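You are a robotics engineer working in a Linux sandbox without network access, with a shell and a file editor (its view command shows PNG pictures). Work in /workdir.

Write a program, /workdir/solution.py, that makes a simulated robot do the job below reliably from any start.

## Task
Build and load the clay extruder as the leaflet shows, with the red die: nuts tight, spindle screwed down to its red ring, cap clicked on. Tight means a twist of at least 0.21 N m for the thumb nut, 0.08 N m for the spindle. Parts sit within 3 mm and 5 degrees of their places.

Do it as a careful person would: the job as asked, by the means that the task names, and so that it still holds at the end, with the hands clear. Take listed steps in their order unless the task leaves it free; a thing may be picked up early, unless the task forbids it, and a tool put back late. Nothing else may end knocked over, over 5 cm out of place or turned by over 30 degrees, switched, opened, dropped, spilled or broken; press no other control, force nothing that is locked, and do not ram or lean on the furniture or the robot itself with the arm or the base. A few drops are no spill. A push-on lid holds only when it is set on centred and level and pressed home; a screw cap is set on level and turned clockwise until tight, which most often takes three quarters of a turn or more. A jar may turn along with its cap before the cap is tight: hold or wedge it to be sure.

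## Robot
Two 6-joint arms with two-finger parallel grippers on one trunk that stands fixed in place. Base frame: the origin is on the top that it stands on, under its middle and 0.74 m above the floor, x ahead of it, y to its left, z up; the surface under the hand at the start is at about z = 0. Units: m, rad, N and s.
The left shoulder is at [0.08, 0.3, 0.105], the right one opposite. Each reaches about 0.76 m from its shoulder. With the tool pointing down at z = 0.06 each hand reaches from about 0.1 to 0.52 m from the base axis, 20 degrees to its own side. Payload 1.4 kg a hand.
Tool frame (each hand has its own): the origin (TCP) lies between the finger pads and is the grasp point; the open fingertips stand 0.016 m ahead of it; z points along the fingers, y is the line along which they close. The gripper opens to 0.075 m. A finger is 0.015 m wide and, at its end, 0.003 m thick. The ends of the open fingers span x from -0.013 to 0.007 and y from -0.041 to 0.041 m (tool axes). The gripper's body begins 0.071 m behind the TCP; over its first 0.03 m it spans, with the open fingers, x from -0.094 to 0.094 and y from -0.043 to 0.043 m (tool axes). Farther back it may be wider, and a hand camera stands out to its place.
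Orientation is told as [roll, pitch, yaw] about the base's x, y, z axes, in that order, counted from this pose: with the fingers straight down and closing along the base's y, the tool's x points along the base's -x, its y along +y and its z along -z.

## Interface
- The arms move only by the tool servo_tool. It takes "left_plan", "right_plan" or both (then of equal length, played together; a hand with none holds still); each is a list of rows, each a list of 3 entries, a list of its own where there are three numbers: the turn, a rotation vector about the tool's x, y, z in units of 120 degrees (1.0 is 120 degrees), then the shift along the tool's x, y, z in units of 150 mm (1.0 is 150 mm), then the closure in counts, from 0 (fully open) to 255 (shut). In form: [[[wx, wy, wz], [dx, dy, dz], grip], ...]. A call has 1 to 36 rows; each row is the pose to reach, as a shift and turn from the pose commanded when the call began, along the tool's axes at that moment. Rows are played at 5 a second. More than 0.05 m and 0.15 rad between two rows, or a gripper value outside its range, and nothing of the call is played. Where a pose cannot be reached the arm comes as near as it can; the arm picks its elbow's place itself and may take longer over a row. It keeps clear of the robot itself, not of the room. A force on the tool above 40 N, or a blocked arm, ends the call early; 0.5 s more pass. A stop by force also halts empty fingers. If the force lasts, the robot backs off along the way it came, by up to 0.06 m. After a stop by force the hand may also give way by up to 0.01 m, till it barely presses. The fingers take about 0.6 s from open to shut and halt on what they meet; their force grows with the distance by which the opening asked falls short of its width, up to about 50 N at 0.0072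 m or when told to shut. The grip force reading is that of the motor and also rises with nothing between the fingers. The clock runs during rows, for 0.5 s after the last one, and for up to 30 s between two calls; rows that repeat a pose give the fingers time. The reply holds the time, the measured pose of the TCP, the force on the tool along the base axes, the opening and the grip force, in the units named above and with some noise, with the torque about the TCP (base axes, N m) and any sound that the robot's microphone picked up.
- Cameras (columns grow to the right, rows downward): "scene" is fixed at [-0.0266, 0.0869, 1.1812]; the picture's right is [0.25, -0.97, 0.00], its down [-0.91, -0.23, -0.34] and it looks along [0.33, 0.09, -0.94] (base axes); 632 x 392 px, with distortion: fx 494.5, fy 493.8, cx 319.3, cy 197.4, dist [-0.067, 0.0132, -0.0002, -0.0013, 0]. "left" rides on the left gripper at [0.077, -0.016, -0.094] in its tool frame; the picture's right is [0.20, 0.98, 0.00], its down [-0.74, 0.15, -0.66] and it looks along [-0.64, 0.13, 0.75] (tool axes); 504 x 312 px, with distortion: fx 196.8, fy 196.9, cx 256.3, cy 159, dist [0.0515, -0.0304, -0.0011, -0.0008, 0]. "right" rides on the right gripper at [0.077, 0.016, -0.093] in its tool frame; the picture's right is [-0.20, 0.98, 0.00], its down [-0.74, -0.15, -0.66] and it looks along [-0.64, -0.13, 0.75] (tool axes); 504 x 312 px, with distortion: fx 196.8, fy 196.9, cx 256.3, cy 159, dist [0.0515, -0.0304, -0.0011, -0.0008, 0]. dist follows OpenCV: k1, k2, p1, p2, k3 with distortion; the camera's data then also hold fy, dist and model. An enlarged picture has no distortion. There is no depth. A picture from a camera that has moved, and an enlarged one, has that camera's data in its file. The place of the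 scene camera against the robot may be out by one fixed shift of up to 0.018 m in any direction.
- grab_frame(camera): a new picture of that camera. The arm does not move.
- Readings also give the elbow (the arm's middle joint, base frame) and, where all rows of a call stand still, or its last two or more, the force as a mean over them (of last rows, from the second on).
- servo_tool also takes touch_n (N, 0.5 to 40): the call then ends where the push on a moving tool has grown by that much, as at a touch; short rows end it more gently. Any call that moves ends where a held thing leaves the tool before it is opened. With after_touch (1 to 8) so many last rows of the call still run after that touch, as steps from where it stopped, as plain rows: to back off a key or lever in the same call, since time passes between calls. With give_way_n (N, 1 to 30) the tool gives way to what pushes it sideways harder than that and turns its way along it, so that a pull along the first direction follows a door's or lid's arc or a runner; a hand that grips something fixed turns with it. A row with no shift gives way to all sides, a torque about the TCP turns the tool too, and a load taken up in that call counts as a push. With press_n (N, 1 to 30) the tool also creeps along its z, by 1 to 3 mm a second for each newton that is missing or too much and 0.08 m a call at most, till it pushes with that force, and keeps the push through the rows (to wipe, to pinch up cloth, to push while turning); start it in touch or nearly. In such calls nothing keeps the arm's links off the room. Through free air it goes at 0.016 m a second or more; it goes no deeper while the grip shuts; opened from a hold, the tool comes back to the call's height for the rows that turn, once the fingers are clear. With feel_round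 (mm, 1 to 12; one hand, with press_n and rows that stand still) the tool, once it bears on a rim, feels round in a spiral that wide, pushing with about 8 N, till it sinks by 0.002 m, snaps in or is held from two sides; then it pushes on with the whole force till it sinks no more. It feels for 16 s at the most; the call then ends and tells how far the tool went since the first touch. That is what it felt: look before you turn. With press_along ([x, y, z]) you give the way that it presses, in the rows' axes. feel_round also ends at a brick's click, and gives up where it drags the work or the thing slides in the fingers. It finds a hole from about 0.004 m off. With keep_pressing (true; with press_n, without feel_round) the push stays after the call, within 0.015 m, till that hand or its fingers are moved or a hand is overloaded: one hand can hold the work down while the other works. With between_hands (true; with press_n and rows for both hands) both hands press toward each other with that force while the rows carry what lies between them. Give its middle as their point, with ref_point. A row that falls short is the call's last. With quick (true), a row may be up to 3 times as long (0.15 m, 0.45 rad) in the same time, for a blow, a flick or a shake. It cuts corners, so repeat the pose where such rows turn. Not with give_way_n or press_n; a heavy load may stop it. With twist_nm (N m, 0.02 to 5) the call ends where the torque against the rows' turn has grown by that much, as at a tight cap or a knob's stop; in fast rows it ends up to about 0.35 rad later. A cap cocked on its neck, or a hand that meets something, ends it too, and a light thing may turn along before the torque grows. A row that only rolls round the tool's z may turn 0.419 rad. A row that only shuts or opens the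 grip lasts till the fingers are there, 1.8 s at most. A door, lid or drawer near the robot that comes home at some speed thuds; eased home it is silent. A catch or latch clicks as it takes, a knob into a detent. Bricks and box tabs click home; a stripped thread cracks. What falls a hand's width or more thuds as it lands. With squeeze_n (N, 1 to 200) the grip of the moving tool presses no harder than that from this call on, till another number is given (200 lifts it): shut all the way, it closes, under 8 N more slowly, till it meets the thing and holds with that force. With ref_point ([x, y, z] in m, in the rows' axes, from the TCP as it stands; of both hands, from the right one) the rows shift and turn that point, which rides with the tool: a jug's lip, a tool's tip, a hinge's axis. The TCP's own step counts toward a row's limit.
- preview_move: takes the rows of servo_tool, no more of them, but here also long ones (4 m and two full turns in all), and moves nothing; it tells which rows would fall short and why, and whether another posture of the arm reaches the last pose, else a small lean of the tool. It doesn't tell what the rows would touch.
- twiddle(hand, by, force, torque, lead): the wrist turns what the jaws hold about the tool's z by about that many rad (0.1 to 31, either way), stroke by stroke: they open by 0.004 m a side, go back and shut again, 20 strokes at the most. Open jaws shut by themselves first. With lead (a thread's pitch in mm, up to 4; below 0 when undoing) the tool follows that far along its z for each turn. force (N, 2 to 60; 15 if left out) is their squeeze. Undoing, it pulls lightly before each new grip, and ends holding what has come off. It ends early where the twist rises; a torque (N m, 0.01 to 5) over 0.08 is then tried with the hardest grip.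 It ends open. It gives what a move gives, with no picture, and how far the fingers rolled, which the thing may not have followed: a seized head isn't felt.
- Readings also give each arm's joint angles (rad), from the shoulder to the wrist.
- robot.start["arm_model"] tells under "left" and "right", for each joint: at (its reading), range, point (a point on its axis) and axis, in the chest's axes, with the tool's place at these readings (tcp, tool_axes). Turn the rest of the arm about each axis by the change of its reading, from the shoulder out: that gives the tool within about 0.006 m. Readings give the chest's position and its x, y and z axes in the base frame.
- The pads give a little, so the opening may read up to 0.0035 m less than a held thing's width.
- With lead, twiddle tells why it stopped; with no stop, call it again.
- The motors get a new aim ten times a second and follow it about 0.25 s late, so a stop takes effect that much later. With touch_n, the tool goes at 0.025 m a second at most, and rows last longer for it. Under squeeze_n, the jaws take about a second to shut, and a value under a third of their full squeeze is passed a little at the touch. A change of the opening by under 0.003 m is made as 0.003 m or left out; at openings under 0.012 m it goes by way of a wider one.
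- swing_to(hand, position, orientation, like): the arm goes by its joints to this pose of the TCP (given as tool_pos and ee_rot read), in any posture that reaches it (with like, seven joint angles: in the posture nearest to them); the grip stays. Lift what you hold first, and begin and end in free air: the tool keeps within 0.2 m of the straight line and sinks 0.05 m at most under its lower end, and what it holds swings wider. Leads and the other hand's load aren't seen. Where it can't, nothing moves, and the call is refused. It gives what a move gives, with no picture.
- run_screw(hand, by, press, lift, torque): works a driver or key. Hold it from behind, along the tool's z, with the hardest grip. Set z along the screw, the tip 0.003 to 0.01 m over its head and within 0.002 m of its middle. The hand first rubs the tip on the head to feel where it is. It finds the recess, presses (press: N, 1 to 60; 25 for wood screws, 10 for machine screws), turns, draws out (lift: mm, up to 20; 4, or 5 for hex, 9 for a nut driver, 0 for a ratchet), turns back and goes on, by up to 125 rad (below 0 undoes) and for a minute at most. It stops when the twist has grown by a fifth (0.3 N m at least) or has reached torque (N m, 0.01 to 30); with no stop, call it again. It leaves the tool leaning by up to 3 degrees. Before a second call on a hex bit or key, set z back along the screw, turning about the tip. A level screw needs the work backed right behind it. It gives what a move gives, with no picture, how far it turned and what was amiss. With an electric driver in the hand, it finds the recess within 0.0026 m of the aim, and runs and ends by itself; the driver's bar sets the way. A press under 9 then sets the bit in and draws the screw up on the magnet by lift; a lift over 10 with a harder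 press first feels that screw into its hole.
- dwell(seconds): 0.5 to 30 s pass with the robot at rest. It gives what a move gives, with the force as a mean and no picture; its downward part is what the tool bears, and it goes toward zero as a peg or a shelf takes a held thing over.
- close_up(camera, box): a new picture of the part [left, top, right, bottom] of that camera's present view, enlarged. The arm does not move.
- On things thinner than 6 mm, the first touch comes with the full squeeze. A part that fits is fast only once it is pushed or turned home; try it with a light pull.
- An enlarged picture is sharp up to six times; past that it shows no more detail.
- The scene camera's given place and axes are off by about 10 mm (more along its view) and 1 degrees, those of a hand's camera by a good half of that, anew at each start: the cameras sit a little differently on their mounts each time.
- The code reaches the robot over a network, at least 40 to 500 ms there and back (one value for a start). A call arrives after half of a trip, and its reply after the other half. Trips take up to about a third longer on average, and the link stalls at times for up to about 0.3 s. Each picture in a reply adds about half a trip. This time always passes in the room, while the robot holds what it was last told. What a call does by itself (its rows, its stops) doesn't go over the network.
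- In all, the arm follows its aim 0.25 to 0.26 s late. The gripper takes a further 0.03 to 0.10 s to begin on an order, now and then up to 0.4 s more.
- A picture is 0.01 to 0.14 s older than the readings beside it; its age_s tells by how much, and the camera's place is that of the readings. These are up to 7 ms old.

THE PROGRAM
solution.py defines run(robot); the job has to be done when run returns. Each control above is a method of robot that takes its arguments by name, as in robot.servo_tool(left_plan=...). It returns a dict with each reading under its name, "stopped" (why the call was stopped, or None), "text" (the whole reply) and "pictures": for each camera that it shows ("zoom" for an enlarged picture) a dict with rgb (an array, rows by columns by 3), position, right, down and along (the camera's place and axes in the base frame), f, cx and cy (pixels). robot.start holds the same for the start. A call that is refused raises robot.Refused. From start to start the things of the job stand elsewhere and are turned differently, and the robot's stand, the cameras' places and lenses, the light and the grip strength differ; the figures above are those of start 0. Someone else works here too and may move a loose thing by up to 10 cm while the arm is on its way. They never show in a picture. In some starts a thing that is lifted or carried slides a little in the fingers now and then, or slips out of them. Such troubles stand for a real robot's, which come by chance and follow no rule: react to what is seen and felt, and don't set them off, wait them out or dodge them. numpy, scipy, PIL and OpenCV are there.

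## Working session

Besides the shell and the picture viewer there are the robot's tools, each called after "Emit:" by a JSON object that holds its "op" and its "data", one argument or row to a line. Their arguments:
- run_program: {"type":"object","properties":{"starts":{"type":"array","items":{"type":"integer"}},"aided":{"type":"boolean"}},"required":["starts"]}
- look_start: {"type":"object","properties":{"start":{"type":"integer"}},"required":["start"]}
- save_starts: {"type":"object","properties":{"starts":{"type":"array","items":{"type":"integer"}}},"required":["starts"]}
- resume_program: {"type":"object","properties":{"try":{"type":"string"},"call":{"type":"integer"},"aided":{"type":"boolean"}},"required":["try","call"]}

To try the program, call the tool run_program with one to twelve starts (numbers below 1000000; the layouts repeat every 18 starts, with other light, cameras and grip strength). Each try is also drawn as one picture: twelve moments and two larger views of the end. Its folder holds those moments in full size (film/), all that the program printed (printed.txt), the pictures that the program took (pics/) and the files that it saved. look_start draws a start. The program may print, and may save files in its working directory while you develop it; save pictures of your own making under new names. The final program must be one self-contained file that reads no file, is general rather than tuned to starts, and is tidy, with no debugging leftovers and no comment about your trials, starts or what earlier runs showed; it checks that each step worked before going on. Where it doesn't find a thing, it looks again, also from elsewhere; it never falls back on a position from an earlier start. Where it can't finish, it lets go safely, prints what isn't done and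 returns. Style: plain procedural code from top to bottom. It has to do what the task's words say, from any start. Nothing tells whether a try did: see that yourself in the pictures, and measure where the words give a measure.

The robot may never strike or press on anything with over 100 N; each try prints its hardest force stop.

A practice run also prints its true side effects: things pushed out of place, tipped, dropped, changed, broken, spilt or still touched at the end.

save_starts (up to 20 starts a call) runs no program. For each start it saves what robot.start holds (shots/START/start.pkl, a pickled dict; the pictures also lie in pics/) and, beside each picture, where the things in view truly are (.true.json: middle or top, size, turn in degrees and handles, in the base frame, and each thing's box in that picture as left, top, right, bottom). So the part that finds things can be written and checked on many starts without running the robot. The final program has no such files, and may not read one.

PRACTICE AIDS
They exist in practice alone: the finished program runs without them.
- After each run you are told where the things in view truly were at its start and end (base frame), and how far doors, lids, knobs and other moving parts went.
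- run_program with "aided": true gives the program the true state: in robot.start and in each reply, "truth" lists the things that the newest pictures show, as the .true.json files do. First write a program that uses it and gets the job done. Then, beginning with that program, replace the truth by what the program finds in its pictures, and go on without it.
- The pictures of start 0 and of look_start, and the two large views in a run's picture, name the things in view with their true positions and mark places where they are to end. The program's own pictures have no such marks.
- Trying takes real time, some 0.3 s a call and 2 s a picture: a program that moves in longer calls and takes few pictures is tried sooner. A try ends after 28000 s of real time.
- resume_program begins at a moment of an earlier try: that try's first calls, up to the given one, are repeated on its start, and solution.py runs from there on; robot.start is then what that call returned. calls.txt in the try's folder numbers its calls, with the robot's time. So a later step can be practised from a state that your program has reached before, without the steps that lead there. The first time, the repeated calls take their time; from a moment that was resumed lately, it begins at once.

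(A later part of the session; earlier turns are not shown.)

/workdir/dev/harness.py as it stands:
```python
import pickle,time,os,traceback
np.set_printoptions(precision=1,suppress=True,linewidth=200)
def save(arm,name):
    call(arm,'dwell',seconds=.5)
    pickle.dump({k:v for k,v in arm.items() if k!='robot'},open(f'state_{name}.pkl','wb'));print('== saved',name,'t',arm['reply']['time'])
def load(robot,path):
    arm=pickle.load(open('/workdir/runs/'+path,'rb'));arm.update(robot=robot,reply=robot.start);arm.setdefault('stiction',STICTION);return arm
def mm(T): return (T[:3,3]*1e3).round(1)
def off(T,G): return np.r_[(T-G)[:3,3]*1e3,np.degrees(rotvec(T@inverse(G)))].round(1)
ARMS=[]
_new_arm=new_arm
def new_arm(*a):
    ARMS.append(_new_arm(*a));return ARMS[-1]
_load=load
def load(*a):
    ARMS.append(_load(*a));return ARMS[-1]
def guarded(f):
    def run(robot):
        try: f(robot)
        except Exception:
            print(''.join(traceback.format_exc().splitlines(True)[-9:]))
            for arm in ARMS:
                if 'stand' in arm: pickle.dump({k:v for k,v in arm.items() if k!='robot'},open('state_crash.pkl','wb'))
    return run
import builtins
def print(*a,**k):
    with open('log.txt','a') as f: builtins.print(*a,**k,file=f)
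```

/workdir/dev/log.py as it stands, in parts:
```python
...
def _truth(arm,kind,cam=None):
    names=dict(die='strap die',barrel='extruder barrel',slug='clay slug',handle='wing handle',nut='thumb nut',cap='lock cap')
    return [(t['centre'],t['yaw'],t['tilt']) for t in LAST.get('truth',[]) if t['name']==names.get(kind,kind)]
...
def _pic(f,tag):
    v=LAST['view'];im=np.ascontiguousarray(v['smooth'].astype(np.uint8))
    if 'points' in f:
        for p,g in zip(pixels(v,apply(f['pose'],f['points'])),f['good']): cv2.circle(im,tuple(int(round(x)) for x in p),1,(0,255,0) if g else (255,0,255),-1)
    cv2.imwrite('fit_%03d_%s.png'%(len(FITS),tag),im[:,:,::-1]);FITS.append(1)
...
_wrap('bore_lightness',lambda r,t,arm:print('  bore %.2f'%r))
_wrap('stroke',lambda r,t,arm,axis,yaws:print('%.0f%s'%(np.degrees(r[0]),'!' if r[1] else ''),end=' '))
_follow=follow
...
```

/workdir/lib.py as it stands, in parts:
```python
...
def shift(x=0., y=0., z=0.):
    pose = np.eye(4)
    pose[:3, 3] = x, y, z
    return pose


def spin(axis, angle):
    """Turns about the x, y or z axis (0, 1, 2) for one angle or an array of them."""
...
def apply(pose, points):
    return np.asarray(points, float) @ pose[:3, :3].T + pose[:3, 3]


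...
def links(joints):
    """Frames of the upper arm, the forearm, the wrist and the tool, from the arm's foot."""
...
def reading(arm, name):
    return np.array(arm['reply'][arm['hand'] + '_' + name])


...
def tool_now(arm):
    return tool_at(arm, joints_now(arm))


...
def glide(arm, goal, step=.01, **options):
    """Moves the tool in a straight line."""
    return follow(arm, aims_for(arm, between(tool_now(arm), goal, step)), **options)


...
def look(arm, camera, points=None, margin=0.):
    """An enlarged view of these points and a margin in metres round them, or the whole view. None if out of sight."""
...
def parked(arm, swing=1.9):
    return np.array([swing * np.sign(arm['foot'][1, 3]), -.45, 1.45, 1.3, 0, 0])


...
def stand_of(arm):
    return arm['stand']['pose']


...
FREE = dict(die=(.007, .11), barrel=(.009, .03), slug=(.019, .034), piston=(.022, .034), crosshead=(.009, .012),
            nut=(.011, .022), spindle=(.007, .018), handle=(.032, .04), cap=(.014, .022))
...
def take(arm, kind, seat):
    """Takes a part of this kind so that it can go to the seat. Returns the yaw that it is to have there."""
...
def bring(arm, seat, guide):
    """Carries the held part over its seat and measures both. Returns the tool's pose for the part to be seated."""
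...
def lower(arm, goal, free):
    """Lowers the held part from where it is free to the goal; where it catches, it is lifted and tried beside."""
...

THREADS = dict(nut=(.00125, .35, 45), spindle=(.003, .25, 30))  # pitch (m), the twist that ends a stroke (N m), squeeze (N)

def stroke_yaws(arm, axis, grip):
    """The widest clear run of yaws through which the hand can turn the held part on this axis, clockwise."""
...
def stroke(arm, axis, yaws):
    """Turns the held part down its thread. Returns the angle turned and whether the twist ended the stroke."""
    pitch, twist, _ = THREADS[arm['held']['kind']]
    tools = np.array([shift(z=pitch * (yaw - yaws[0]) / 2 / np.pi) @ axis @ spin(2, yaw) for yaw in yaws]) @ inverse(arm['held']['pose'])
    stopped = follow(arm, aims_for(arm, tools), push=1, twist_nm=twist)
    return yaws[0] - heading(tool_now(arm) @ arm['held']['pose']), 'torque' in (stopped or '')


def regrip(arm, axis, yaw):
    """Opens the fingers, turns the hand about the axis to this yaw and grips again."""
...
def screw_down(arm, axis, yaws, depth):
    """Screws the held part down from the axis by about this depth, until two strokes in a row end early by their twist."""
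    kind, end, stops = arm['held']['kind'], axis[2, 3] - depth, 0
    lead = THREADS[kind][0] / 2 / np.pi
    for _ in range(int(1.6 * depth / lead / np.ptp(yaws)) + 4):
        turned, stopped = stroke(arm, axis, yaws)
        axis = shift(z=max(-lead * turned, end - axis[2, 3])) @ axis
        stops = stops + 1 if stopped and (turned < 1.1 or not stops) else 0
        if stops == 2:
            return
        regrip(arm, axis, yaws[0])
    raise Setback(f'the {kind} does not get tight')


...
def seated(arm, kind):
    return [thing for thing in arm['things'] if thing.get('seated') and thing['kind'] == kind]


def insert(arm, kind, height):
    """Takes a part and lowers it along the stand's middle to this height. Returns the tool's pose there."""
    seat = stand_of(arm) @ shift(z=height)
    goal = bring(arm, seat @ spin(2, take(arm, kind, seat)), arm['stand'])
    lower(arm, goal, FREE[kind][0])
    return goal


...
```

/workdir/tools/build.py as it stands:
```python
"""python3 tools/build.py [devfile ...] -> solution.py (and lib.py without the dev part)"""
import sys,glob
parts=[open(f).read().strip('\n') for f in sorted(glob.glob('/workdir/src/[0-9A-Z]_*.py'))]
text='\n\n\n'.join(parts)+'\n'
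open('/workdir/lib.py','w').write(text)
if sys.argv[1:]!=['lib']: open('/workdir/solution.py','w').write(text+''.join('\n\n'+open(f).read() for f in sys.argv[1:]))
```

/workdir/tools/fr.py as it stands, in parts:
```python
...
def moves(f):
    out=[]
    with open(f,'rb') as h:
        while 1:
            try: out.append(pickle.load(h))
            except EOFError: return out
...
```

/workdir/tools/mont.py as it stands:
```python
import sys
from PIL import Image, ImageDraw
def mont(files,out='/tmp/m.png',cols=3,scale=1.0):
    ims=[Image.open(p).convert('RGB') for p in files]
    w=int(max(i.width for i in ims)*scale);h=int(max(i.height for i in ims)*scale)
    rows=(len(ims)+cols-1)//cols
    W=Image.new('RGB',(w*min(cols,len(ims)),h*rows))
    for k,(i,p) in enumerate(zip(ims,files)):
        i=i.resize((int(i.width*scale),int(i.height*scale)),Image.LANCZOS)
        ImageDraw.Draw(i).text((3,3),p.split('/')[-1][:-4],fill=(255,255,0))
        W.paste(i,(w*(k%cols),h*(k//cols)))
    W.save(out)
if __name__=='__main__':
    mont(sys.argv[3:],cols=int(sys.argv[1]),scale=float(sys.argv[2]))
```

Emit:
{"op": "run_program", "data": {
  "starts": [7,3,1],
  "aided": true
}}

```text
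start 7: the program ran to its end; ended at 558 s after 315 calls; force stops 0; side effects: none; picture: runs/038_start7/film.png
truly, at the start (base frame, m): strap die middle [0.232, 0.298, 0.008], turned -24.0 degrees; extruder barrel middle [0.149, 0.429, 0.043], turned 46.0 degrees; clay slug middle [0.473, 0.282, 0.015], turned -59.0 degrees; clay slug middle [0.362, 0.603, 0.015], turned -4.0 degrees; piston middle [0.463, 0.561, 0.018], turned 74.0 degrees; crosshead middle [0.158, 0.078, 0.007], turned -6.0 degrees; wing handle middle [0.207, 0.179, 0.009], turned -36.0 degrees; thumb nut middle [0.464, 0.361, 0.008], turned 102.0 degrees; thumb nut middle [0.311, 0.169, 0.008], turned 78.0 degrees; spindle middle [0.524, 0.174, 0.013], turned 5.0 degrees; lock cap middle [0.274, 0.073, 0.009], turned 115.0 degrees; long ware board middle [0.48, -0.2, 0.006], turned -88.0 degrees; star die middle [0.255, 0.43, 0.008], turned -70.0 degrees; spindle block middle [0.425, 0.1, 0.017], turned -90.0 degrees; leaflet middle [0.636, 0.525, 0.133], turned -89.0 degrees; coil die middle [0.265, 0.61, 0.008], turned -70.0 degrees
truly, at the end (base frame, m): strap die middle [0.36, 0.3, 0.06], turned -91.0 degrees; extruder barrel middle [0.359, 0.3, 0.105], turned -45.0 degrees; clay slug middle [0.358, 0.3, 0.113], turned -87.0 degrees; clay slug middle [0.359, 0.303, 0.083], turned -44.0 degrees; piston middle [0.359, 0.3, 0.146], turned 45.0 degrees; crosshead middle [0.234, 0.115, 0.007], turned 22.0 degrees; wing handle middle [0.206, 0.181, 0.009], turned -34.0 degrees; thumb nut middle [0.464, 0.361, 0.008], turned 102.0 degrees; thumb nut middle [0.311, 0.169, 0.008], turned 78.0 degrees; spindle middle [0.524, 0.174, 0.013], turned 5.0 degrees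; lock cap middle [0.274, 0.073, 0.009], turned 115.0 degrees; spindle block middle [0.425, 0.1, 0.017], turned -90.0 degrees; star die middle [0.255, 0.43, 0.008], turned -70.0 degrees

start 3: the program ran to its end; ended at 473 s after 265 calls; force stops 0; side effects: none; picture: runs/038_start3/film.png
truly, at the start (base frame, m): strap die middle [0.174, -0.071, 0.008], turned 154.0 degrees; extruder barrel middle [0.366, 0.051, 0.043], turned 20.0 degrees; clay slug middle [0.469, -0.053, 0.015], turned -175.0 degrees; clay slug middle [0.524, -0.369, 0.015], turned -121.0 degrees; piston middle [0.439, -0.165, 0.018], turned -132.0 degrees; crosshead middle [0.288, -0.479, 0.007], turned -99.0 degrees; wing handle middle [0.29, -0.313, 0.009], turned 88.0 degrees; thumb nut middle [0.216, -0.382, 0.008], turned -29.0 degrees; thumb nut middle [0.134, -0.458, 0.008], turned -165.0 degrees; spindle middle [0.302, -0.621, 0.012], turned 11.0 degrees; lock cap middle [0.465, -0.385, 0.009], turned -67.0 degrees; bagged clay middle [0.45, 0.25, 0.043], turned -94.0 degrees; spindle block middle [0.425, -0.5, 0.017], turned -90.0 degrees; star die middle [0.255, -0.17, 0.008], turned -70.0 degrees; leaflet middle [0.623, -0.065, 0.133], turned -87.0 degrees; coil die middle [0.265, 0.01, 0.008], turned -70.0 degrees
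truly, at the end (base frame, m): extruder barrel middle [0.36, -0.3, 0.105], turned -31.0 degrees; piston middle [0.36, -0.3, 0.146], turned -149.0 degrees; crosshead middle [0.291, -0.478, 0.007], turned -93.0 degrees; wing handle middle [0.29, -0.313, 0.009], turned 88.0 degrees; thumb nut middle [0.216, -0.382, 0.008], turned -29.0 degrees; thumb nut middle [0.134, -0.458, 0.008], turned -165.0 degrees; spindle middle [0.302, -0.621, 0.012], turned 11.0 degrees; lock cap middle [0.465, -0.385, 0.009], turned -67.0 degrees; spindle block middle [0.425, -0.5, 0.017], turned -90.0 degrees; star die middle [0.255, -0.17, 0.008], turned -70.0 degrees; long ware board middle [0.48, -0.8, 0.006], turned -88.0 degrees

start 1: the program ran to its end; ended at 1188 s after 710 calls; force stops 0; side effects: none; picture: runs/038_start1/film.png
truly, at the start (base frame, m): strap die middle [0.431, 0.033, 0.008], turned 131.0 degrees; extruder barrel middle [0.453, -0.112, 0.043], turned 117.0 degrees; clay slug middle [0.479, -0.2, 0.015], turned -93.0 degrees; clay slug middle [0.453, 0.118, 0.015], turned 112.0 degrees; piston middle [0.33, 0.013, 0.018], turned -92.0 degrees; crosshead middle [0.387, -0.485, 0.007], turned 170.0 degrees; wing handle middle [0.24, -0.205, 0.009], turned -71.0 degrees; thumb nut middle [0.133, -0.207, 0.008], turned 108.0 degrees; thumb nut middle [0.212, -0.513, 0.008], turned -87.0 degrees; spindle middle [0.242, -0.404, 0.012], turned -26.0 degrees; lock cap middle [0.229, -0.334, 0.009], turned 166.0 degrees; bagged clay middle [0.45, 0.35, 0.043], turned -94.0 degrees; spindle block middle [0.425, -0.4, 0.017], turned -90.0 degrees; coil die middle [0.265, 0.11, 0.008], turned -70.0 degrees; star die middle [0.255,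 -0.07, 0.008], turned -70.0 degrees; leaflet middle [0.633, 0.012, 0.133], turned -85.0 degrees
truly, at the end (base frame, m): strap die middle [0.36, -0.2, 0.06], turned 93.0 degrees; extruder barrel middle [0.36, -0.2, 0.105], turned 72.0 degrees; clay slug middle [0.362, -0.2, 0.083], turned 82.0 degrees; piston middle [0.36, -0.2, 0.146], turned -123.0 degrees; crosshead middle [0.361, -0.201, 0.174], turned -90.0 degrees; wing handle middle [0.24, -0.205, 0.009], turned -71.0 degrees; thumb nut middle [0.133, -0.207, 0.008], turned 108.0 degrees; thumb nut middle [0.36, -0.144, 0.189], turned 33.0 degrees; spindle middle [0.242, -0.404, 0.012], turned -26.0 degrees; lock cap middle [0.229, -0.334, 0.009], turned 166.0 degrees; long ware board middle [0.48, -0.7, 0.006], turned -88.0 degrees; spindle block middle [0.425, -0.4, 0.017], turned -90.0 degrees
```

```bash
cd /workdir; for d in $(ls -d runs/* | tail -3); do echo $d; grep -v "held\|guide" $d/log.txt | cut -c1-260; tail -1 $d/calls.txt | cut -c1-100; done
```

```text
runs/038_start1
missing {'nut': 1, 'handle': 1, 'bag': 1, 'spindle': 1}
== saved cal t 173.4
  not seen piston kept
  grasp 180 die True lean 12 [421.8  29.3  -0.6] gap 44.2
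  laid [ 151.1 -118.2   26.2]
  grasp 214 die True lean -12 [ 151.5 -117.9    1. ] gap 44.0
  lower [-0.1  0.   4.7] >-2 [-0.2 -0.   0.2 -0.1  0.3 -0.1] [1.8 0.5 2.5]
  inspect die [-1.6 -0.2  0.2 -0.1  0.6 -0. ] 1.00/142 [([0.36, -0.2, 0.06], 93.0, 0)]
  grasp 280 barrel True lean 28 [ 442.4 -115.8   -2.5] gap 56.2
  lower [0.4 0.2 7.5] >4 [ 0.6 -0.2  2.3] >-2 [ 0.7  0.  -1.8  0.1  0.2 -0.1] [ 0.9  0.1 -0.8]
  inspect barrel [-0.5  0.5 -1.3  0.   0.2 -0. ] 0.87/154 [([0.36, -0.2, 0.105], 72.0, 0)]
  grasp 334 slug True lean 28 [443.3 116.7  -2.4] gap 41.5
  lower [ 0.4  0.4 17.6] >12 [ 0.5  0.4 10. ] >5 [ 0.4 -0.   2.9] >-2 [ 0.6  0.3 -0.9  0.  -0.  -0.2] [ 2.  -0.8  2.1]
  bore 0.30
  grasp 384 slug True lean 8 [ 467.7 -203.4   -2.7] gap 41.6
  lower [ 0.3  0.6 17.1] >12 [1.  1.  9.7] >5 [1.5 1.  2.3] >-2 [ 1.   0.9 -1.1  0.1 -0.2  0.1] [-0.9 -0.4  0.3]
  bore 0.47
  not seen yellow die kept
  grasp 440 piston True lean 8 [321.   10.8  -1.5] gap 21.0
  lower [ 0.4  1.  20.5] >14 [ 1.6  0.6 10.8] >6 [0.7 0.7 2.5] >-2 [ 0.2  0.3 -0.5  0.  -0.2 -0. ] [0.8 0.4 0.9]
  bore 1.28
  grasp 505 crosshead True lean 8 [ 373.9 -488.9   -1.8] gap 31.8
  lower [-0.4 -0.1  9.3] >4 [1.1 0.7 0.6] >-2 [ 1.2  0.7 -5.3 -0.3  0.5  0.1] [ 1.2 -0.2 -1.9]
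  inspect crosshead [ 0.1  0.8 -4.7  2.7 -0.7  1. ] 0.75/76 [([0.36, -0.2, 0.174], -90.0, 0)]
== saved crosshead t 560.4
  grasp 569 nut True lean 27 [ 199.9 -516.8   -1.2] gap 27.4
  lower [-1.1  1.1 11.1] >5 [1.  1.3 3. ] >-2 [ 0.4  1.4 -0.7  0.2 -0.3  0.1] [ 0.4  0.  -0.7]
120 120 120 120 120 120 120 120 120 120 120 120 120 120 120 120 120 120 13! 105 65 42! 68 67 37! 35!   inspect nut [-0.   0.3 -1.3 -0.7  0.8 -0. ] 0.98/108 [([0.133, -0.207, 0.008], 108.0, 0), ([0.36, -0.144, 0.189], 33.0, 0)]
  not seen yellow die kept
  not seen block kept
  not seen yellow die kept
  not seen cap kept
  File "solution.py", line 1465, in screw_in
    take(arm, kind, axis)
    ~~~~^^^^^^^^^^^^^^^^^
  File "solution.py", line 1238, in take
    overlook(arm, middle_of(search(arm, kind)))
                            ~~~~~~^^^^^^^^^^^
  File "solution.py", line 1160, in search
    raise Setback(f'the {kind} is not to be found')
<run_path>.Setback: the nut is not to be found

710 1187.3 s close_up
runs/038_start3
missing {}
== saved cal t 160.6
  grasp 167 die True lean -10 [173.8 -72.8   1.5] gap 43.9
  lower [-0.3 -0.6  4.7] >-2 [-0.5 -0.6  0.1 -0.   0.1 -0.1] [-0.5  0.9  0.7]
  inspect die [-0.5  0.4  0.6  0.4  1.  -0. ] 0.98/136 [([0.359, -0.3, 0.06], 93.0, 0)]
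  not seen green die kept
  grasp 226 barrel True lean 32 [366.5  48.3  -2. ] gap 56.4
  lower [ 0.4 -0.2  8. ] >4 [ 0.3 -1.4  3.6] >-2 [ 0.2 -0.2 -1.3  0.2 -0.  -0.2] [ 0.7  0.4 -0.9]
  inspect barrel [ 0.  -0.1 -1.1  0.1  0.4 -0. ] 0.92/148 [([0.361, -0.301, 0.105], -28.0, 0)]
  grasp 284 slug True lean 12 [ 523.5 -373.6   -1.8] gap 41.5
  lower [ 0.   0.1 18.4] >12 [ 1.  -0.  10.9] >5 [1.  0.1 3.7] >-2 [-0.2  0.3 -1.2  0.   0.   0. ] [1.3 0.6 0.8]
  bore 0.30
  grasp 343 slug True lean 12 [470.6 -57.2  -1.8] gap 41.5
  lower [-0.2 -0.  18. ] >12 [ 1.4  1.  11.7] >5 [ 1.1 -0.4  4. ] >-2 [ 0.8  0.6 -2.8  0.1  0.5 -0.1] [ 2.2 -0.2  0.1]
  bore 0.42
  grasp 387 piston True lean 12 [ 439.2 -168.4   -1.1] gap 21.1
  lower [ 0.9 -0.6 20.7] >14 [ 1.2 -0.6 12.5] >6 [ 1.2 -0.6  4.2] >-2 [ 0.2 -0.6 -0.5  0.  -0.1 -0.1] [1.4 0.2 1.3]
  bore 1.11
  not seen nut kept
  not seen nut kept
  not seen spindle FORGOTTEN
  grasp 444 crosshead True lean 0 [ 286.5 -482.5   -0.1] gap 32.0
  File "solution.py", line 1457, in seat_crosshead
               ~~~~~^^^^^^^^^^^^^^^^^^^^^^^^^^^^^^^^^^^^^^^^^^^^^^^^^^^^^^^^^^^^^^^^^
  File "solution.py", line 1274, in bring
    ~~~~~~^^^^^^^^^^^^^^^^^^^^^^^^^^^^^^^^^^^^^^^^^^^^^^^^^^^^^^^^^^^^^^^^^^^^^^^^^^^^^^^^^^^^^^^^^^^^^^^^^
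  File "solution.py", line 868, in travel
    raise Setback(f'the arm was stopped on its way ({stopped})')

265 472.6 s swing_to
runs/038_start7
missing {'block': 1, 'bag': 1}
== saved cal t 165.0
  grasp 172 die True lean -14 [217.5 298.2   0.7] gap 44.0
  lower [0.4 0.  5.8] >-2 [-0.6  0.3  0.6 -0.1  0.2 -0. ] [ 4.  -0.8  2.7]
  inspect die [-1.8  0.   0.5 -0.3  0.7 -0. ] 1.00/139 [([0.36, 0.3, 0.06], -91.0, 0)]
  grasp 251 barrel True lean 28 [135.8 427.1  -1.8] gap 56.4
  lower [0.1 0.3 8.2] >4 [0.8 0.4 2.9] >-2 [ 0.1  0.2 -1.9  0.1 -0.  -0.5] [ 0.9  0.4 -2.1]
  inspect barrel [-0.7 -0.1 -1.9 -0.1  0.1 -0. ] 0.76/167 [([0.36, 0.3, 0.105], -44.0, 0)]
  grasp 315 slug True lean 8 [347.2 603.5  -1.9] gap 41.2
  lower [-0.1 -0.1 18.6] >12 [ 0.4  0.5 10.6] >5 [0.6 0.1 3.5] >-2 [-0.5 -0.2 -1.6  0.   0.4  0.1] [ 2.3 -0.5  2. ]
  bore 0.32
  grasp 376 slug True lean 8 [460.6 282.3  -0.9] gap 41.6
  lower [-0.1  0.2 18.6] >12 [ 0.2  0.1 10.4] >5 [0.2 0.5 3.5] >-2 [-1.1  0.2 -1.4 -0.1 -0.4  0.1] [-2.1 -0.3 -1. ]
  bore 0.48
  grasp 437 piston True lean 8 [450.  562.4  -0.2] gap 20.8
  lower [ 0.3  0.4 22.9] >14 [-0.3  0.9 12.2] >6 [-0.5  0.5  4.1] >-2 [-0.9  0.4  0.4 -0.  -0.1  0. ] [-0.1 -0.7  1. ]
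  bore 1.17
  grasp 514 crosshead True lean 0 [146.9  77.3  -1.8] gap 32.0
  File "solution.py", line 1457, in seat_crosshead
               ~~~~~^^^^^^^^^^^^^^^^^^^^^^^^^^^^^^^^^^^^^^^^^^^^^^^^^^^^^^^^^^^^^^^^^
  File "solution.py", line 1274, in bring
    ~~~~~~^^^^^^^^^^^^^^^^^^^^^^^^^^^^^^^^^^^^^^^^^^^^^^^^^^^^^^^^^^^^^^^^^^^^^^^^^^^^^^^^^^^^^^^^^^^^^^^^^
  File "solution.py", line 868, in travel
    raise Setback(f'the arm was stopped on its way ({stopped})')

315 557.5 s swing_to
```

```bash
cd /workdir && for d in runs/038_start7 runs/038_start3; do tail -16 $d/log.txt | cut -c1-200 | grep -v "~~"; tail -6 $d/calls.txt; python3 - <<E
import pickle,numpy as np
np.set_printoptions(precision=2,suppress=True,linewidth=200)
f=open('$d/moves.pkl','rb');M=[]
while 1:
    try: M.append(pickle.load(f))
    except EOFError: break
for m in M[-2:]: print(m['t'],m['t1'],m['r'],m['q0'],m['path'][-1],m['q1'],len(m['path']))
E
done; python3 - <<E
import pickle,numpy as np
f=open('/workdir/runs/038_start1/moves.pkl','rb');M=[]
while 1:
    try: M.append(pickle.load(f))
    except EOFError: break
for m in M:
    if m['r']: print(m['t'],m['r'])
E
```

```text
  held 481 piston gap 20.8 fit 0.80/109 [ 0.2 -0.1 11.3] lean 9.8 side 1.0 [([0.361, 0.301, 0.171], 45.0, 2)]
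  guide stand [-1.3 -0.2 -0. ] 0.72/163
  lower [ 0.3  0.4 22.9] >14 [-0.3  0.9 12.2] >6 [-0.5  0.5  4.1] >-2 [-0.9  0.4  0.4 -0.  -0.1  0. ] [-0.1 -0.7  1. ]
  bore 1.17
  held 552 crosshead gap 32.0 fit 0.77/133 [-2.6  0.4 12.5] lean -2.1 side -0.3 [([0.157, 0.081, 0.031], -7.0, 0)]
  grasp 514 crosshead True lean 0 [146.9  77.3  -1.8] gap 32.0
  File "solution.py", line 1457, in seat_crosshead
    lower(arm, bring(arm, shift(z=-FREE['crosshead'][0]) @ tool @ held, arm['stand']), FREE['crosshead'][0])
  File "solution.py", line 1274, in bring
    travel(arm, joints_for(arm, leaned(arm, shift(z=FREE[kind][1]) @ seat @ inverse(arm['held']['pose']))))
  File "solution.py", line 868, in travel
    raise Setback(f'the arm was stopped on its way ({stopped})')
<run_path>.Setback: the arm was stopped on its way (stopped in row 7 (left hand): the held thing left the tool; the commanded pose is now the measured one)

310 548.1 s servo_tool
311 550.3 s servo_tool
312 552.5 s servo_tool
313 553.1 s close_up
314 556.4 s servo_tool
315 557.5 s swing_to
550.3 552.5 None [-1.05  0.05  2.2   0.83 -0.03  0.91] [-1.05  0.02  2.14  0.93 -0.03  0.91] [-1.05  0.01  2.14  0.93 -0.03  0.91] 3
552.5 557.5 stopped in row 7 (left hand): the held thing left the tool; the commanded pose is now the measured one [-1.05  0.01  2.14  0.93 -0.03  0.91] [ 0.17  0.01  1.44  1.5  -0.07  1.38] [-0.58 -0.26  1.9   1.3   0.06  1.15] 15
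  bore 1.11
  not seen nut kept
  not seen nut kept
  not seen spindle FORGOTTEN
  held 468 crosshead gap 32.0 fit 0.84/115 [ 1.   0.8 10. ] lean 0.3 side 0.4 [([0.289, -0.48, 0.031], -99.0, 0)]
  grasp 444 crosshead True lean 0 [ 286.5 -482.5   -0.1] gap 32.0
  File "solution.py", line 1457, in seat_crosshead
    lower(arm, bring(arm, shift(z=-FREE['crosshead'][0]) @ tool @ held, arm['stand']), FREE['crosshead'][0])
  File "solution.py", line 1274, in bring
    travel(arm, joints_for(arm, leaned(arm, shift(z=FREE[kind][1]) @ seat @ inverse(arm['held']['pose']))))
  File "solution.py", line 868, in travel
    raise Setback(f'the arm was stopped on its way ({stopped})')
<run_path>.Setback: the arm was stopped on its way (stopped in row 6 (right hand): the held thing left the tool; the commanded pose is now the measured one)

260 464.6 s servo_tool
261 466.4 s servo_tool
262 468.5 s servo_tool
263 468.9 s close_up
264 471.5 s servo_tool
265 472.6 s swing_to
466.4 468.5 None [-0.8   0.25  1.98  0.91  0.01 -0.94] [-0.8   0.21  1.92  1.01  0.01 -0.94] [-0.8   0.22  1.91  1.02  0.01 -0.94] 3
468.5 472.6 stopped in row 6 (right hand): the held thing left the tool; the commanded pose is now the measured one [-0.8   0.22  1.91  1.02  0.01 -0.94] [0.15 0.   1.46 1.5  0.   1.42] [-0.7   0.15  1.81  1.1  -0.01 -0.57] 30
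933.4 stopped in row 5 (right hand): the torque grew by the amount asked; the commanded pose is now the measured one
944.2 stopped in row 27 (right hand): the held thing left the tool; the commanded pose is now the measured one
961.2 stopped in row 18 (right hand): the held thing left the tool; the commanded pose is now the measured one
975.4 stopped in row 13 (right hand): the torque grew by the amount asked; the commanded pose is now the measured one
988.9 stopped in row 19 (right hand): the held thing left the tool; the commanded pose is now the measured one
1003.8 stopped in row 18 (right hand): the held thing left the tool; the commanded pose is now the measured one
1018.1 stopped in row 13 (right hand): the torque grew by the amount asked; the commanded pose is now the measured one
1031.2 stopped in row 12 (right hand): the torque grew by the amount asked; the commanded pose is now the measured one
```

View /workdir/runs/038_start7/film.png

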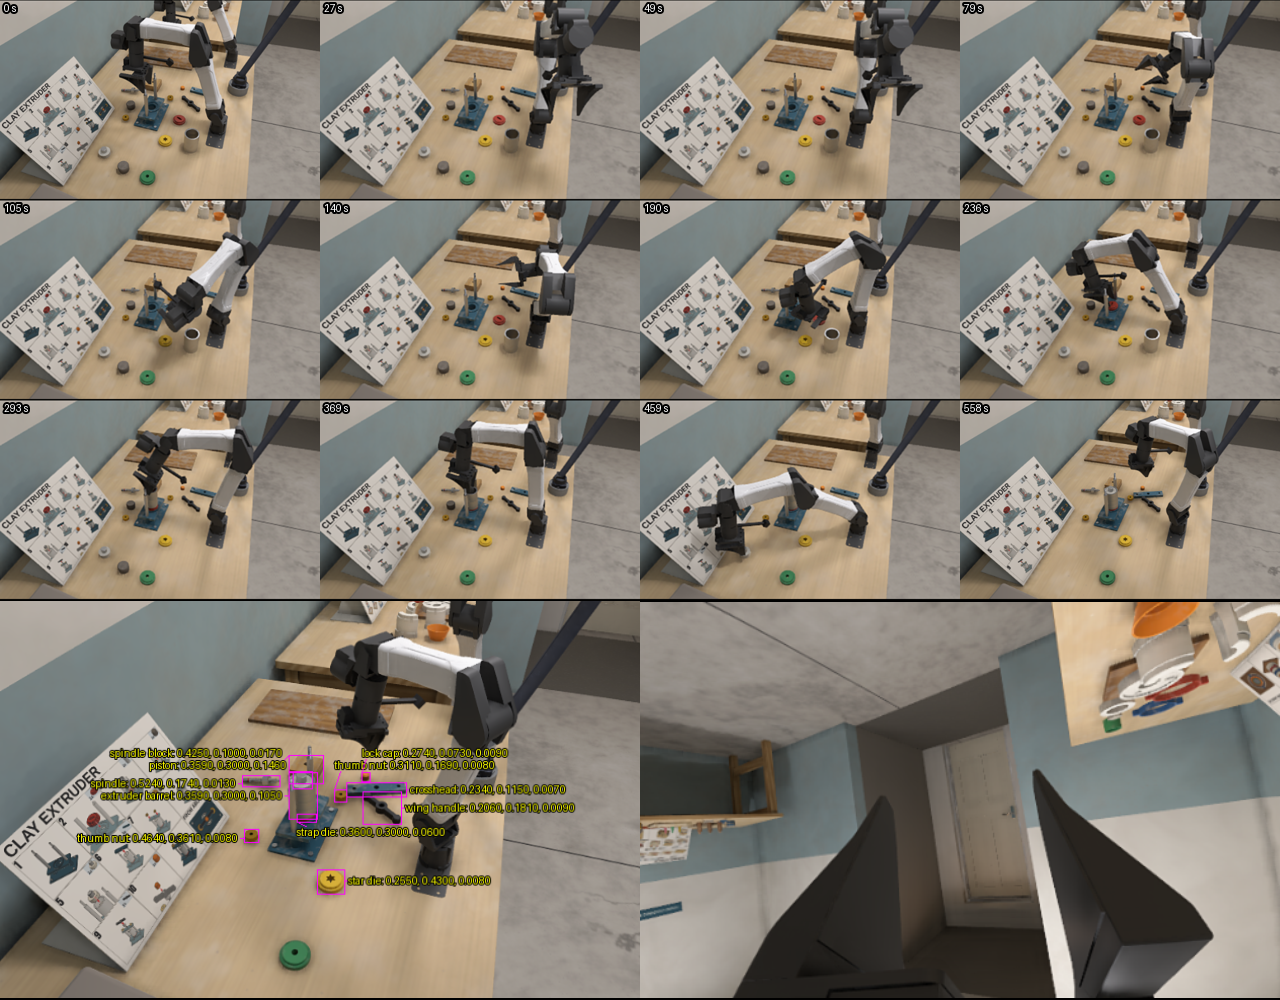

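```bash
cd /workdir && python3 tools/mont.py 3 0.8 runs/038_start7/fit_*crosshead.png runs/038_start3/fit_*crosshead.png $(ls runs/038_start1/fit_*_crosshead.png | head -1); grep "held.*crosshead" runs/0*/log.txt runs/02*/printed.txt | cut -c1-170; cat runs/038_start7/printed.txt
```

```text
runs/032_start1/log.txt:  held 714 crosshead gap 31.8 fit 0.68/103 [-0.1 -0.3 15.8] lean 11.8 side 0.4 [([0.386, -0.483, 0.025], 170.0, 1)]
runs/032_start1/log.txt:  held 720 crosshead gap 31.8 fit 0.73/106 [-0.2 -0.3 15.9] lean 11.7 side 0.8 [([0.36, -0.202, 0.209], -91.0, 9)]
runs/032_start1/log.txt:  held 722 crosshead gap 31.8 fit 0.72/99 [-0.1 -0.2 15.7] lean 11.8 side 1.0 [([0.359, -0.199, 0.21], -90.0, 6)]
runs/038_start1/log.txt:  held 531 crosshead gap 31.8 fit 0.76/131 [-1.6  0.5 11.5] lean 7.4 side 0.1 [([0.387, -0.485, 0.028], 170.0, 1)]
runs/038_start1/log.txt:  held 537 crosshead gap 31.8 fit 0.74/114 [-1.7  0.4 11.7] lean 7.4 side 0.6 [([0.359, -0.199, 0.21], -90.0, 8)]
runs/038_start1/log.txt:  held 539 crosshead gap 31.8 fit 0.77/113 [-1.6  0.4 11.5] lean 7.5 side 0.9 [([0.361, -0.198, 0.21], -90.0, 8)]
runs/038_start3/log.txt:  held 468 crosshead gap 32.0 fit 0.84/115 [ 1.   0.8 10. ] lean 0.3 side 0.4 [([0.289, -0.48, 0.031], -99.0, 0)]
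runs/038_start3/log.txt:    lower(arm, bring(arm, shift(z=-FREE['crosshead'][0]) @ tool @ held, arm['stand']), FREE['crosshead'][0])
runs/038_start7/log.txt:  held 552 crosshead gap 32.0 fit 0.77/133 [-2.6  0.4 12.5] lean -2.1 side -0.3 [([0.157, 0.081, 0.031], -7.0, 0)]
runs/038_start7/log.txt:    lower(arm, bring(arm, shift(z=-FREE['crosshead'][0]) @ tool @ held, arm['stand']), FREE['crosshead'][0])
runs/025_start7/printed.txt:  held 562 crosshead gap 32.0 fit 0.76/126 [-1.4  0.4 15.2] lean -1.3 side -0.7 [([0.158, 0.078, 0.029], -6.0, 0)]
runs/028_start7/printed.txt:  held 635 crosshead gap 32.0 fit 0.78/128 [-3.   0.4 15.6] lean -1.6 side -0.3 [([0.158, 0.077, 0.029], -6.0, 0)]
runs/029_start7/printed.txt:  held 642 crosshead gap 32.0 fit 0.71/74 [-2.1  0.2 15. ] lean -1.4 side -0.3 [([0.362, 0.295, 0.212], 89.0, 11)]
runs/029_start7/printed.txt:  held 645 crosshead gap 32.0 fit 0.74/93 [-2.7  0.4 15.7] lean -1.7 side -0.5 [([0.36, 0.296, 0.212], 90.0, 9)]
runs/029_start7/printed.txt:  held 664 crosshead gap 32.0 fit 0.70/90 [-3.4  0.7 16.4] lean -1.9 side -0.8 [([0.36, 0.299, 0.197], 90.0, 8)]
```

View /tmp/m.png

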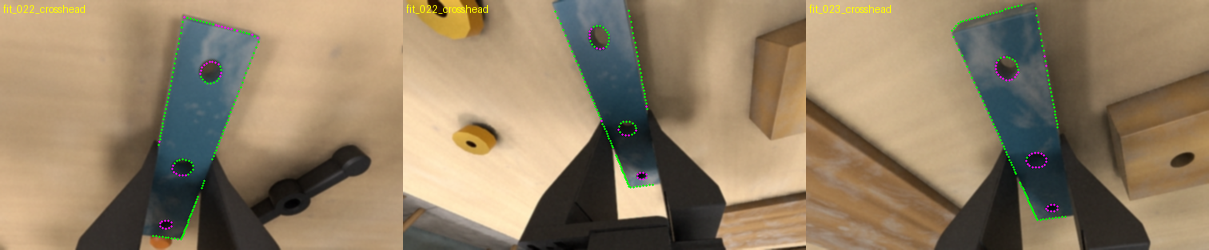

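```bash
cd /workdir
ls runs/038_start1/pics | wc -l; python3 - <<'E'
import json,glob
fs=sorted(glob.glob('/workdir/runs/038_start1/pics/*_zoom.json'))
out=[]
for f in fs:
    j=json.load(open(f));
    if j['f']<520: out.append((f.split('/')[-1][:3],round(j['f']),[round(x,2) for x in j['position']]))
print(len(fs),fs[-1]);print(out[-22:])
E
```

```text
656
325 /workdir/runs/038_start1/pics/768_zoom.json
[('715', 178, [0.15, -0.4, 0.24]), ('716', 385, [0.15, -0.4, 0.24]), ('717', 404, [0.15, -0.4, 0.24]), ('718', 368, [0.15, -0.4, 0.24]), ('726', 436, [0.11, -0.28, 0.19]), ('727', 178, [0.11, -0.28, 0.19]), ('737', 448, [0.11, -0.28, 0.19]), ('744', 178, [0.12, -0.18, 0.24]), ('747', 178, [0.29, 0.05, 0.18]), ('750', 178, [0.42, -0.07, 0.18]), ('751', 304, [0.42, -0.07, 0.18]), ('752', 348, [0.42, -0.07, 0.18]), ('753', 333, [0.42, -0.07, 0.18]), ('754', 361, [0.42, -0.07, 0.18]), ('757', 178, [0.46, -0.28, 0.16]), ('758', 242, [0.46, -0.28, 0.16]), ('759', 245, [0.46, -0.28, 0.16]), ('760', 269, [0.46, -0.28, 0.16]), ('761', 178, [0.46, -0.28, 0.16]), ('764', 178, [0.45, -0.46, 0.18]), ('765', 208, [0.45, -0.46, 0.18]), ('768', 178, [0.32, -0.63, 0.18])]
```

```bash
cd /workdir && python3 - <<'E'
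import json,glob,os
fs=sorted(glob.glob('/workdir/runs/038_start1/pics/*_zoom.json'))
out=[]
for f in fs:
    j=json.load(open(f));
    if j['position'][2]>1 and j['f']<600: out.append(f[:-4]+'png')
print([o[-12:] for o in out])
os.system('python3 tools/mont.py 3 0.75 '+' '.join(out+['runs/038_start1/pics/%s_zoom.png'%k for k in ('715','727','744')]))
E
```

```text
['009_zoom.png', '051_zoom.png', '073_zoom.png', '639_zoom.png', '654_zoom.png']
```

View /tmp/m.png

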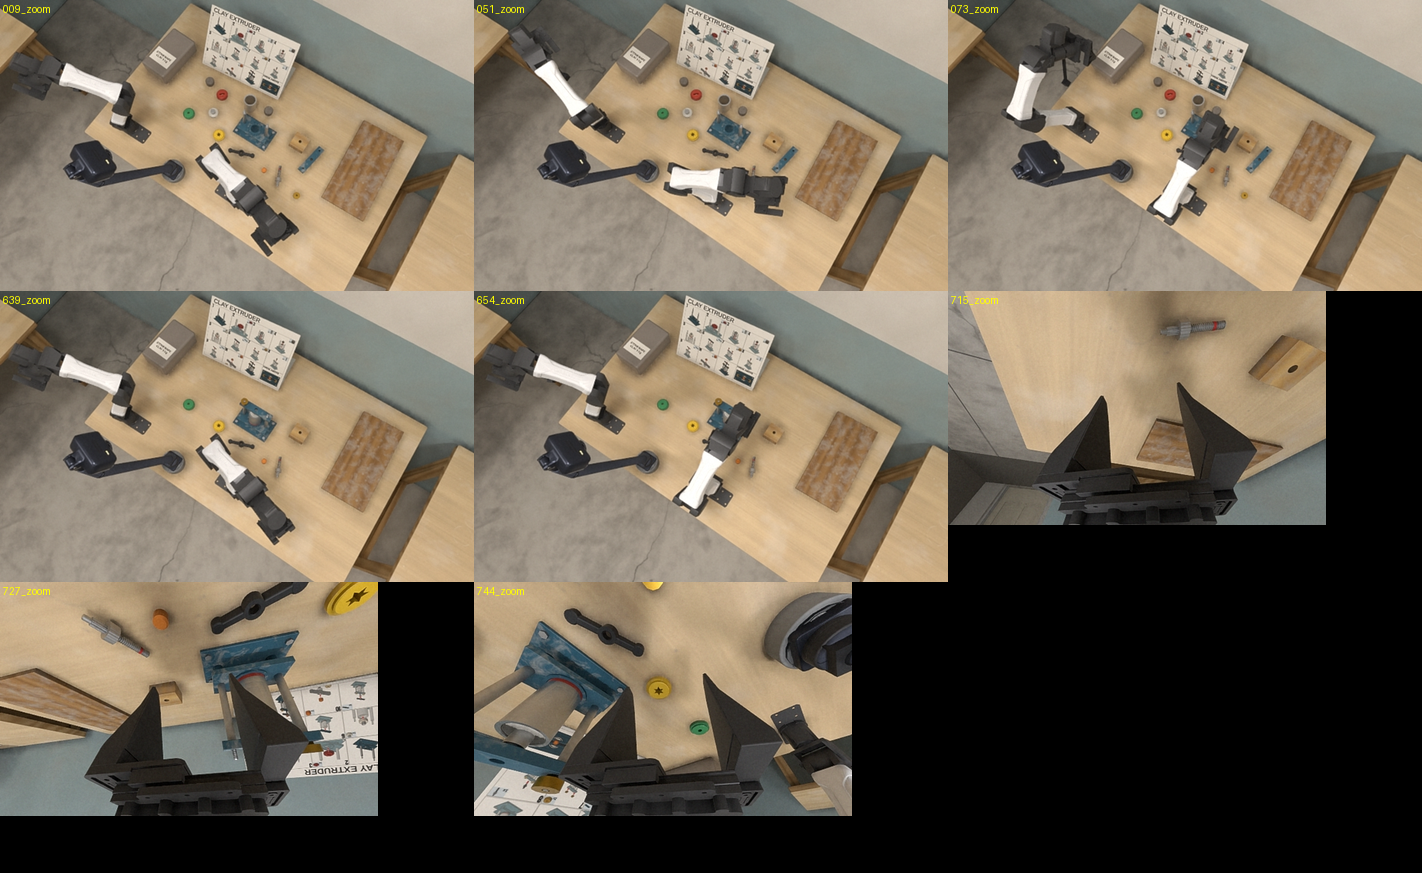

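```bash
cd /workdir && python3 - <<'E'
import sys; sys.path.insert(0,'tools'); from sub import sub
sub('src/7_route.py',"""    return np.array([swing * np.sign(arm['foot'][1, 3]), -.45, 1.45, 1.3, 0, 0])""","""    \"\"\"The arm swung to its own side with the hand high; it is drawn in when it points at the table.\"\"\"
    shoulder = 0 if swing > 1.5 else -.45
    return np.array([swing * np.sign(arm['foot'][1, 3]), shoulder, 1 - shoulder, 1.3, 0, 0])""")
sub('src/B_screw.py',"nut=(.00125, .35, 45)","nut=(.00125, .35, 60)")
sub('src/B_screw.py',"and whether the twist ended the stroke","and why the stroke ended early, if it did")
sub('src/B_screw.py',", 'torque' in (stopped or '')",", stopped")
sub('src/B_screw.py',"""        stops = stops + 1 if stopped and (turned < 1.1 or not stops) else 0
        if stops == 2:""","""        stops = stops + 1 + ('torque' in stopped) if stopped else 0
        if stops >= 4:""")
sub('src/B_screw.py',"until two strokes in a row end early by their twist.","until strokes in a row end early by their twist or by slipping.")
sub('dev/log.py',"'!' if r[1] else ''","'' if not r[1] else '!' if 'torque' in r[1] else '~' if 'left the' in r[1] else r[1]")
E
grep -n "560.4" runs/038_start1/calls.txt
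cat > dev/t2.py <<'E'
def run(robot):
    arm=load(robot,'038_start1/state_crosshead.pkl')
    S=stand_of(arm);head=seated(arm,'crosshead')[0]
    def show(tag,kind,axis):
        r=arm['reply'];look(arm,arm['hand'],[axis[:3,3]+[0,0,.02]],.04);_pic({},'s');print(' ',tag,off(tool_now(arm)@arm['held']['pose'],axis),'z %.1f'%(axis[2,3]*1e3),reading(arm,'finger_gap')*1e3,[t for t in _truth(arm,kind) if t[0][2]>.1],_truth(arm,'piston'),_truth(arm,'crosshead'))
    axis=shift(*apply(S,[0,0,.179]));take(arm,'spindle',axis)
    Y=stroke_yaws(arm,axis,inverse(arm['held']['pose']));print(np.degrees(Y[[0,-1]]))
    goal=bring(arm,axis@spin(2,Y[0]),head);show('over','spindle',axis);save(arm,'over');lower(arm,goal,FREE['spindle'][0]);show('on','spindle',axis)
    for z in (-.004,-.007,-.01):
        glide(arm,shift(z=z)@goal);show(z,'spindle',axis)
    axis[2,3]=(tool_now(arm)@arm['held']['pose'])[2,3];arm['axis']=axis;save(arm,'in')
    for k in range(24):
        t,st=stroke(arm,axis,Y);axis[2,3]-=t*.003/2/np.pi
        if k%3==0 or st: show(k,'spindle',axis)
        if st: break
        regrip(arm,axis,Y[0])
    arm['axis']=axis;save(arm,'down')
run=guarded(run)
E
python3 tools/build.py dev/harness.py dev/log.py dev/t2.py; python3 -c "
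from lib import *
for s in (1.9,1.2): print(links(parked(dict(foot=shift(.06,.3,.105)),s))[3][:3,3]+[.06,.3,.105])"
```

```text
406:406 560.4 s dwell
[-0.05108846  0.62516676  0.35894517]
[0.14290317 0.51323952 0.3326632 ]
```

Emit:
{"op": "resume_program", "data": {
  "try": "038_start1",
  "call": 406,
  "aided": true
}}

```text
start 1: the program ran to its end; ended at 1081 s after 243 calls; force stops 0; side effects: extruder spindle is still touched; picture: runs/039_start1/film.png
truly, at the start (base frame, m): strap die middle [0.431, 0.033, 0.008], turned 131.0 degrees; extruder barrel middle [0.453, -0.112, 0.043], turned 117.0 degrees; clay slug middle [0.479, -0.2, 0.015], turned -93.0 degrees; clay slug middle [0.453, 0.118, 0.015], turned 112.0 degrees; piston middle [0.33, 0.013, 0.018], turned -92.0 degrees; crosshead middle [0.387, -0.485, 0.007], turned 170.0 degrees; wing handle middle [0.24, -0.205, 0.009], turned -71.0 degrees; thumb nut middle [0.133, -0.207, 0.008], turned 108.0 degrees; thumb nut middle [0.212, -0.513, 0.008], turned -87.0 degrees; spindle middle [0.242, -0.404, 0.012], turned -26.0 degrees; lock cap middle [0.229, -0.334, 0.009], turned 166.0 degrees; bagged clay middle [0.45, 0.35, 0.043], turned -94.0 degrees; spindle block middle [0.425, -0.4, 0.017], turned -90.0 degrees; coil die middle [0.265, 0.11, 0.008], turned -70.0 degrees; star die middle [0.255, -0.07, 0.008], turned -70.0 degrees; leaflet middle [0.633, 0.012, 0.133], turned -85.0 degrees
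truly, at the end (base frame, m): strap die middle [0.36, -0.2, 0.06], turned 93.0 degrees; extruder barrel middle [0.36, -0.2, 0.105], turned 72.0 degrees; clay slug middle [0.362, -0.2, 0.083], turned 82.0 degrees; piston middle [0.36, -0.2, 0.146], turned -123.0 degrees; crosshead middle [0.36, -0.199, 0.175], turned -90.0 degrees; wing handle middle [0.24, -0.205, 0.009], turned -71.0 degrees; thumb nut middle [0.212, -0.513, 0.008], turned -87.0 degrees; spindle middle [0.355, -0.199, 0.216], turned -113.0 degrees; lock cap middle [0.229, -0.334, 0.009], turned 166.0 degrees; star die middle [0.255, -0.07, 0.008], turned -70.0 degrees; spindle block middle [0.425, -0.4, 0.017], turned -90.0 degrees; leaflet middle [0.633, 0.012, 0.133], turned -85.0 degrees; coil die middle [0.265, 0.11, 0.008], turned -70.0 degrees
```

```bash
cd /workdir && d=$(ls -d runs/* | tail -1); echo $d; cut -c1-420 $d/log.txt | grep -v "~~~"; tail -1 $d/calls.txt | cut -c1-100; python3 tools/mont.py 5 0.5 $d/fit_*.png
```

```text
runs/039_start1
  not seen yellow die kept
  not seen block kept
  not seen yellow die kept
  not seen nut kept
  not seen cap kept
  held 697 spindle gap 27.1 fit 0.71/115 [-1.8 -0.2 10.2] lean 46.7 side -1.0 [([0.242, -0.404, 0.038], -27.0, 82)]
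  grasp 677 spindle True lean 44 [ 274.5 -388.5    3.9] gap 27.1
[ 76. -36.]
  held 707 spindle gap 27.1 fit 0.32/53 [-1.8 -0.2 10.2] lean 46.7 side -1.0 [([0.36, -0.204, 0.248], -113.0, 3)]
  held 709 spindle gap 27.1 fit 0.28/47 [-1.8 -0.2 10.2] lean 46.7 side -1.0 [([0.36, -0.204, 0.237], -113.0, 3)]
  guide crosshead [-1.7 -0.4 -0.6] 0.80/72
  over [ 0.2  0.   7.5  0.3  0.6 75.8] z 179.0 27.099999999999998 [([0.36, -0.204, 0.237], -113.0, 3)] [([0.36, -0.2, 0.146], -123.0, 0)] [([0.36, -0.2, 0.174], -90.0, 0)]
== saved over t 711.0
  lower [-0.6  0.6  5. ] >-2 [ 1.5  2.2 -1.7  0.6 -0.2 -0. ] [ 0.7 -0.8 -1.2]
  on [ 0.   2.5 -2.2  0.4 -0.5 76. ] z 179.0 27.099999999999998 [([0.359, -0.202, 0.228], -113.0, 2)] [([0.36, -0.2, 0.146], -123.0, 0)] [([0.36, -0.201, 0.176], -90.0, 2)]
  -0.004 [-0.1  2.7 -2.2  0.1 -0.8 76.4] z 179.0 27.099999999999998 [([0.358, -0.202, 0.228], -112.0, 2)] [([0.36, -0.2, 0.146], -123.0, 0)] [([0.36, -0.201, 0.176], -90.0, 2)]
  -0.007 [-0.4  2.7 -2.4 -0.  -1.  76.4] z 179.0 27.099999999999998 [([0.358, -0.202, 0.228], -113.0, 3)] [([0.36, -0.2, 0.146], -123.0, 0)] [([0.36, -0.201, 0.176], -90.0, 3)]
  -0.01 [ 0.2  3.2 -3.  -0.5 -2.  76.3] z 179.0 27.099999999999998 [([0.357, -0.202, 0.227], -112.0, 3)] [([0.36, -0.2, 0.146], -123.0, 0)] [([0.36, -0.201, 0.176], -90.0, 3)]
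== saved in t 732.2
112   0 [  2.3  -0.9   0.3   0.2  -0.3 -36.3] z 175.1 27.099999999999998 [([0.358, -0.198, 0.226], 135.0, 1)] [([0.36, -0.2, 0.146], -123.0, 0)] [([0.359, -0.199, 0.175], -90.0, 1)]
112 112 112   3 [  0.1  -0.2   0.3   0.2  -0.2 -36.1] z 172.3 27.400000000000002 [([0.36, -0.199, 0.223], 159.0, 0)] [([0.36, -0.2, 0.146], -123.0, 0)] [([0.36, -0.199, 0.174], -90.0, 0)]
112 112 112   6 [  0.3  -0.6  -0.4   0.   -0.4 -36.3] z 169.5 27.400000000000002 [([0.36, -0.199, 0.222], -176.0, 0)] [([0.36, -0.2, 0.146], -123.0, 0)] [([0.36, -0.199, 0.174], -89.0, 0)]
112 112 112   9 [  0.2  -0.2  -0.8   0.1  -0.1 -36. ] z 166.7 27.400000000000002 [([0.36, -0.199, 0.22], -151.0, 0)] [([0.36, -0.2, 0.146], -123.0, 0)] [([0.36, -0.199, 0.174], -89.0, 0)]
112 112 112   12 [  0.4  -0.3  -0.4   0.   -0.2 -36.5] z 163.9 27.400000000000002 [([0.36, -0.199, 0.219], -127.0, 0)] [([0.36, -0.2, 0.146], -123.0, 0)] [([0.36, -0.199, 0.174], -90.0, 0)]
112 112 112   15 [ -0.2  -0.6   0.7  -0.2  -0.1 -36.3] z 161.1 27.400000000000002 [([0.36, -0.199, 0.217], -103.0, 0)] [([0.36, -0.2, 0.146], -123.0, 0)] [([0.36, -0.199, 0.174], -90.0, 0)]
112 112 112   18 [  0.1  -1.1   0.3  -0.1  -0.3 -36.1] z 158.3 27.400000000000002 [([0.359, -0.199, 0.216], -78.0, 0)] [([0.36, -0.2, 0.146], -123.0, 0)] [([0.359, -0.199, 0.174], -90.0, 0)]
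112 80!   20 [ 7.8 -2.   1.1 -0.5 -1.2 -3.5] z 156.7 26.4 [([0.355, -0.199, 0.216], -113.0, 7)] [([0.36, -0.2, 0.146], -123.0, 0)] [([0.36, -0.199, 0.175], -90.0, 7)]
== saved down t 1080.6
649 1080.6 s dwell
```

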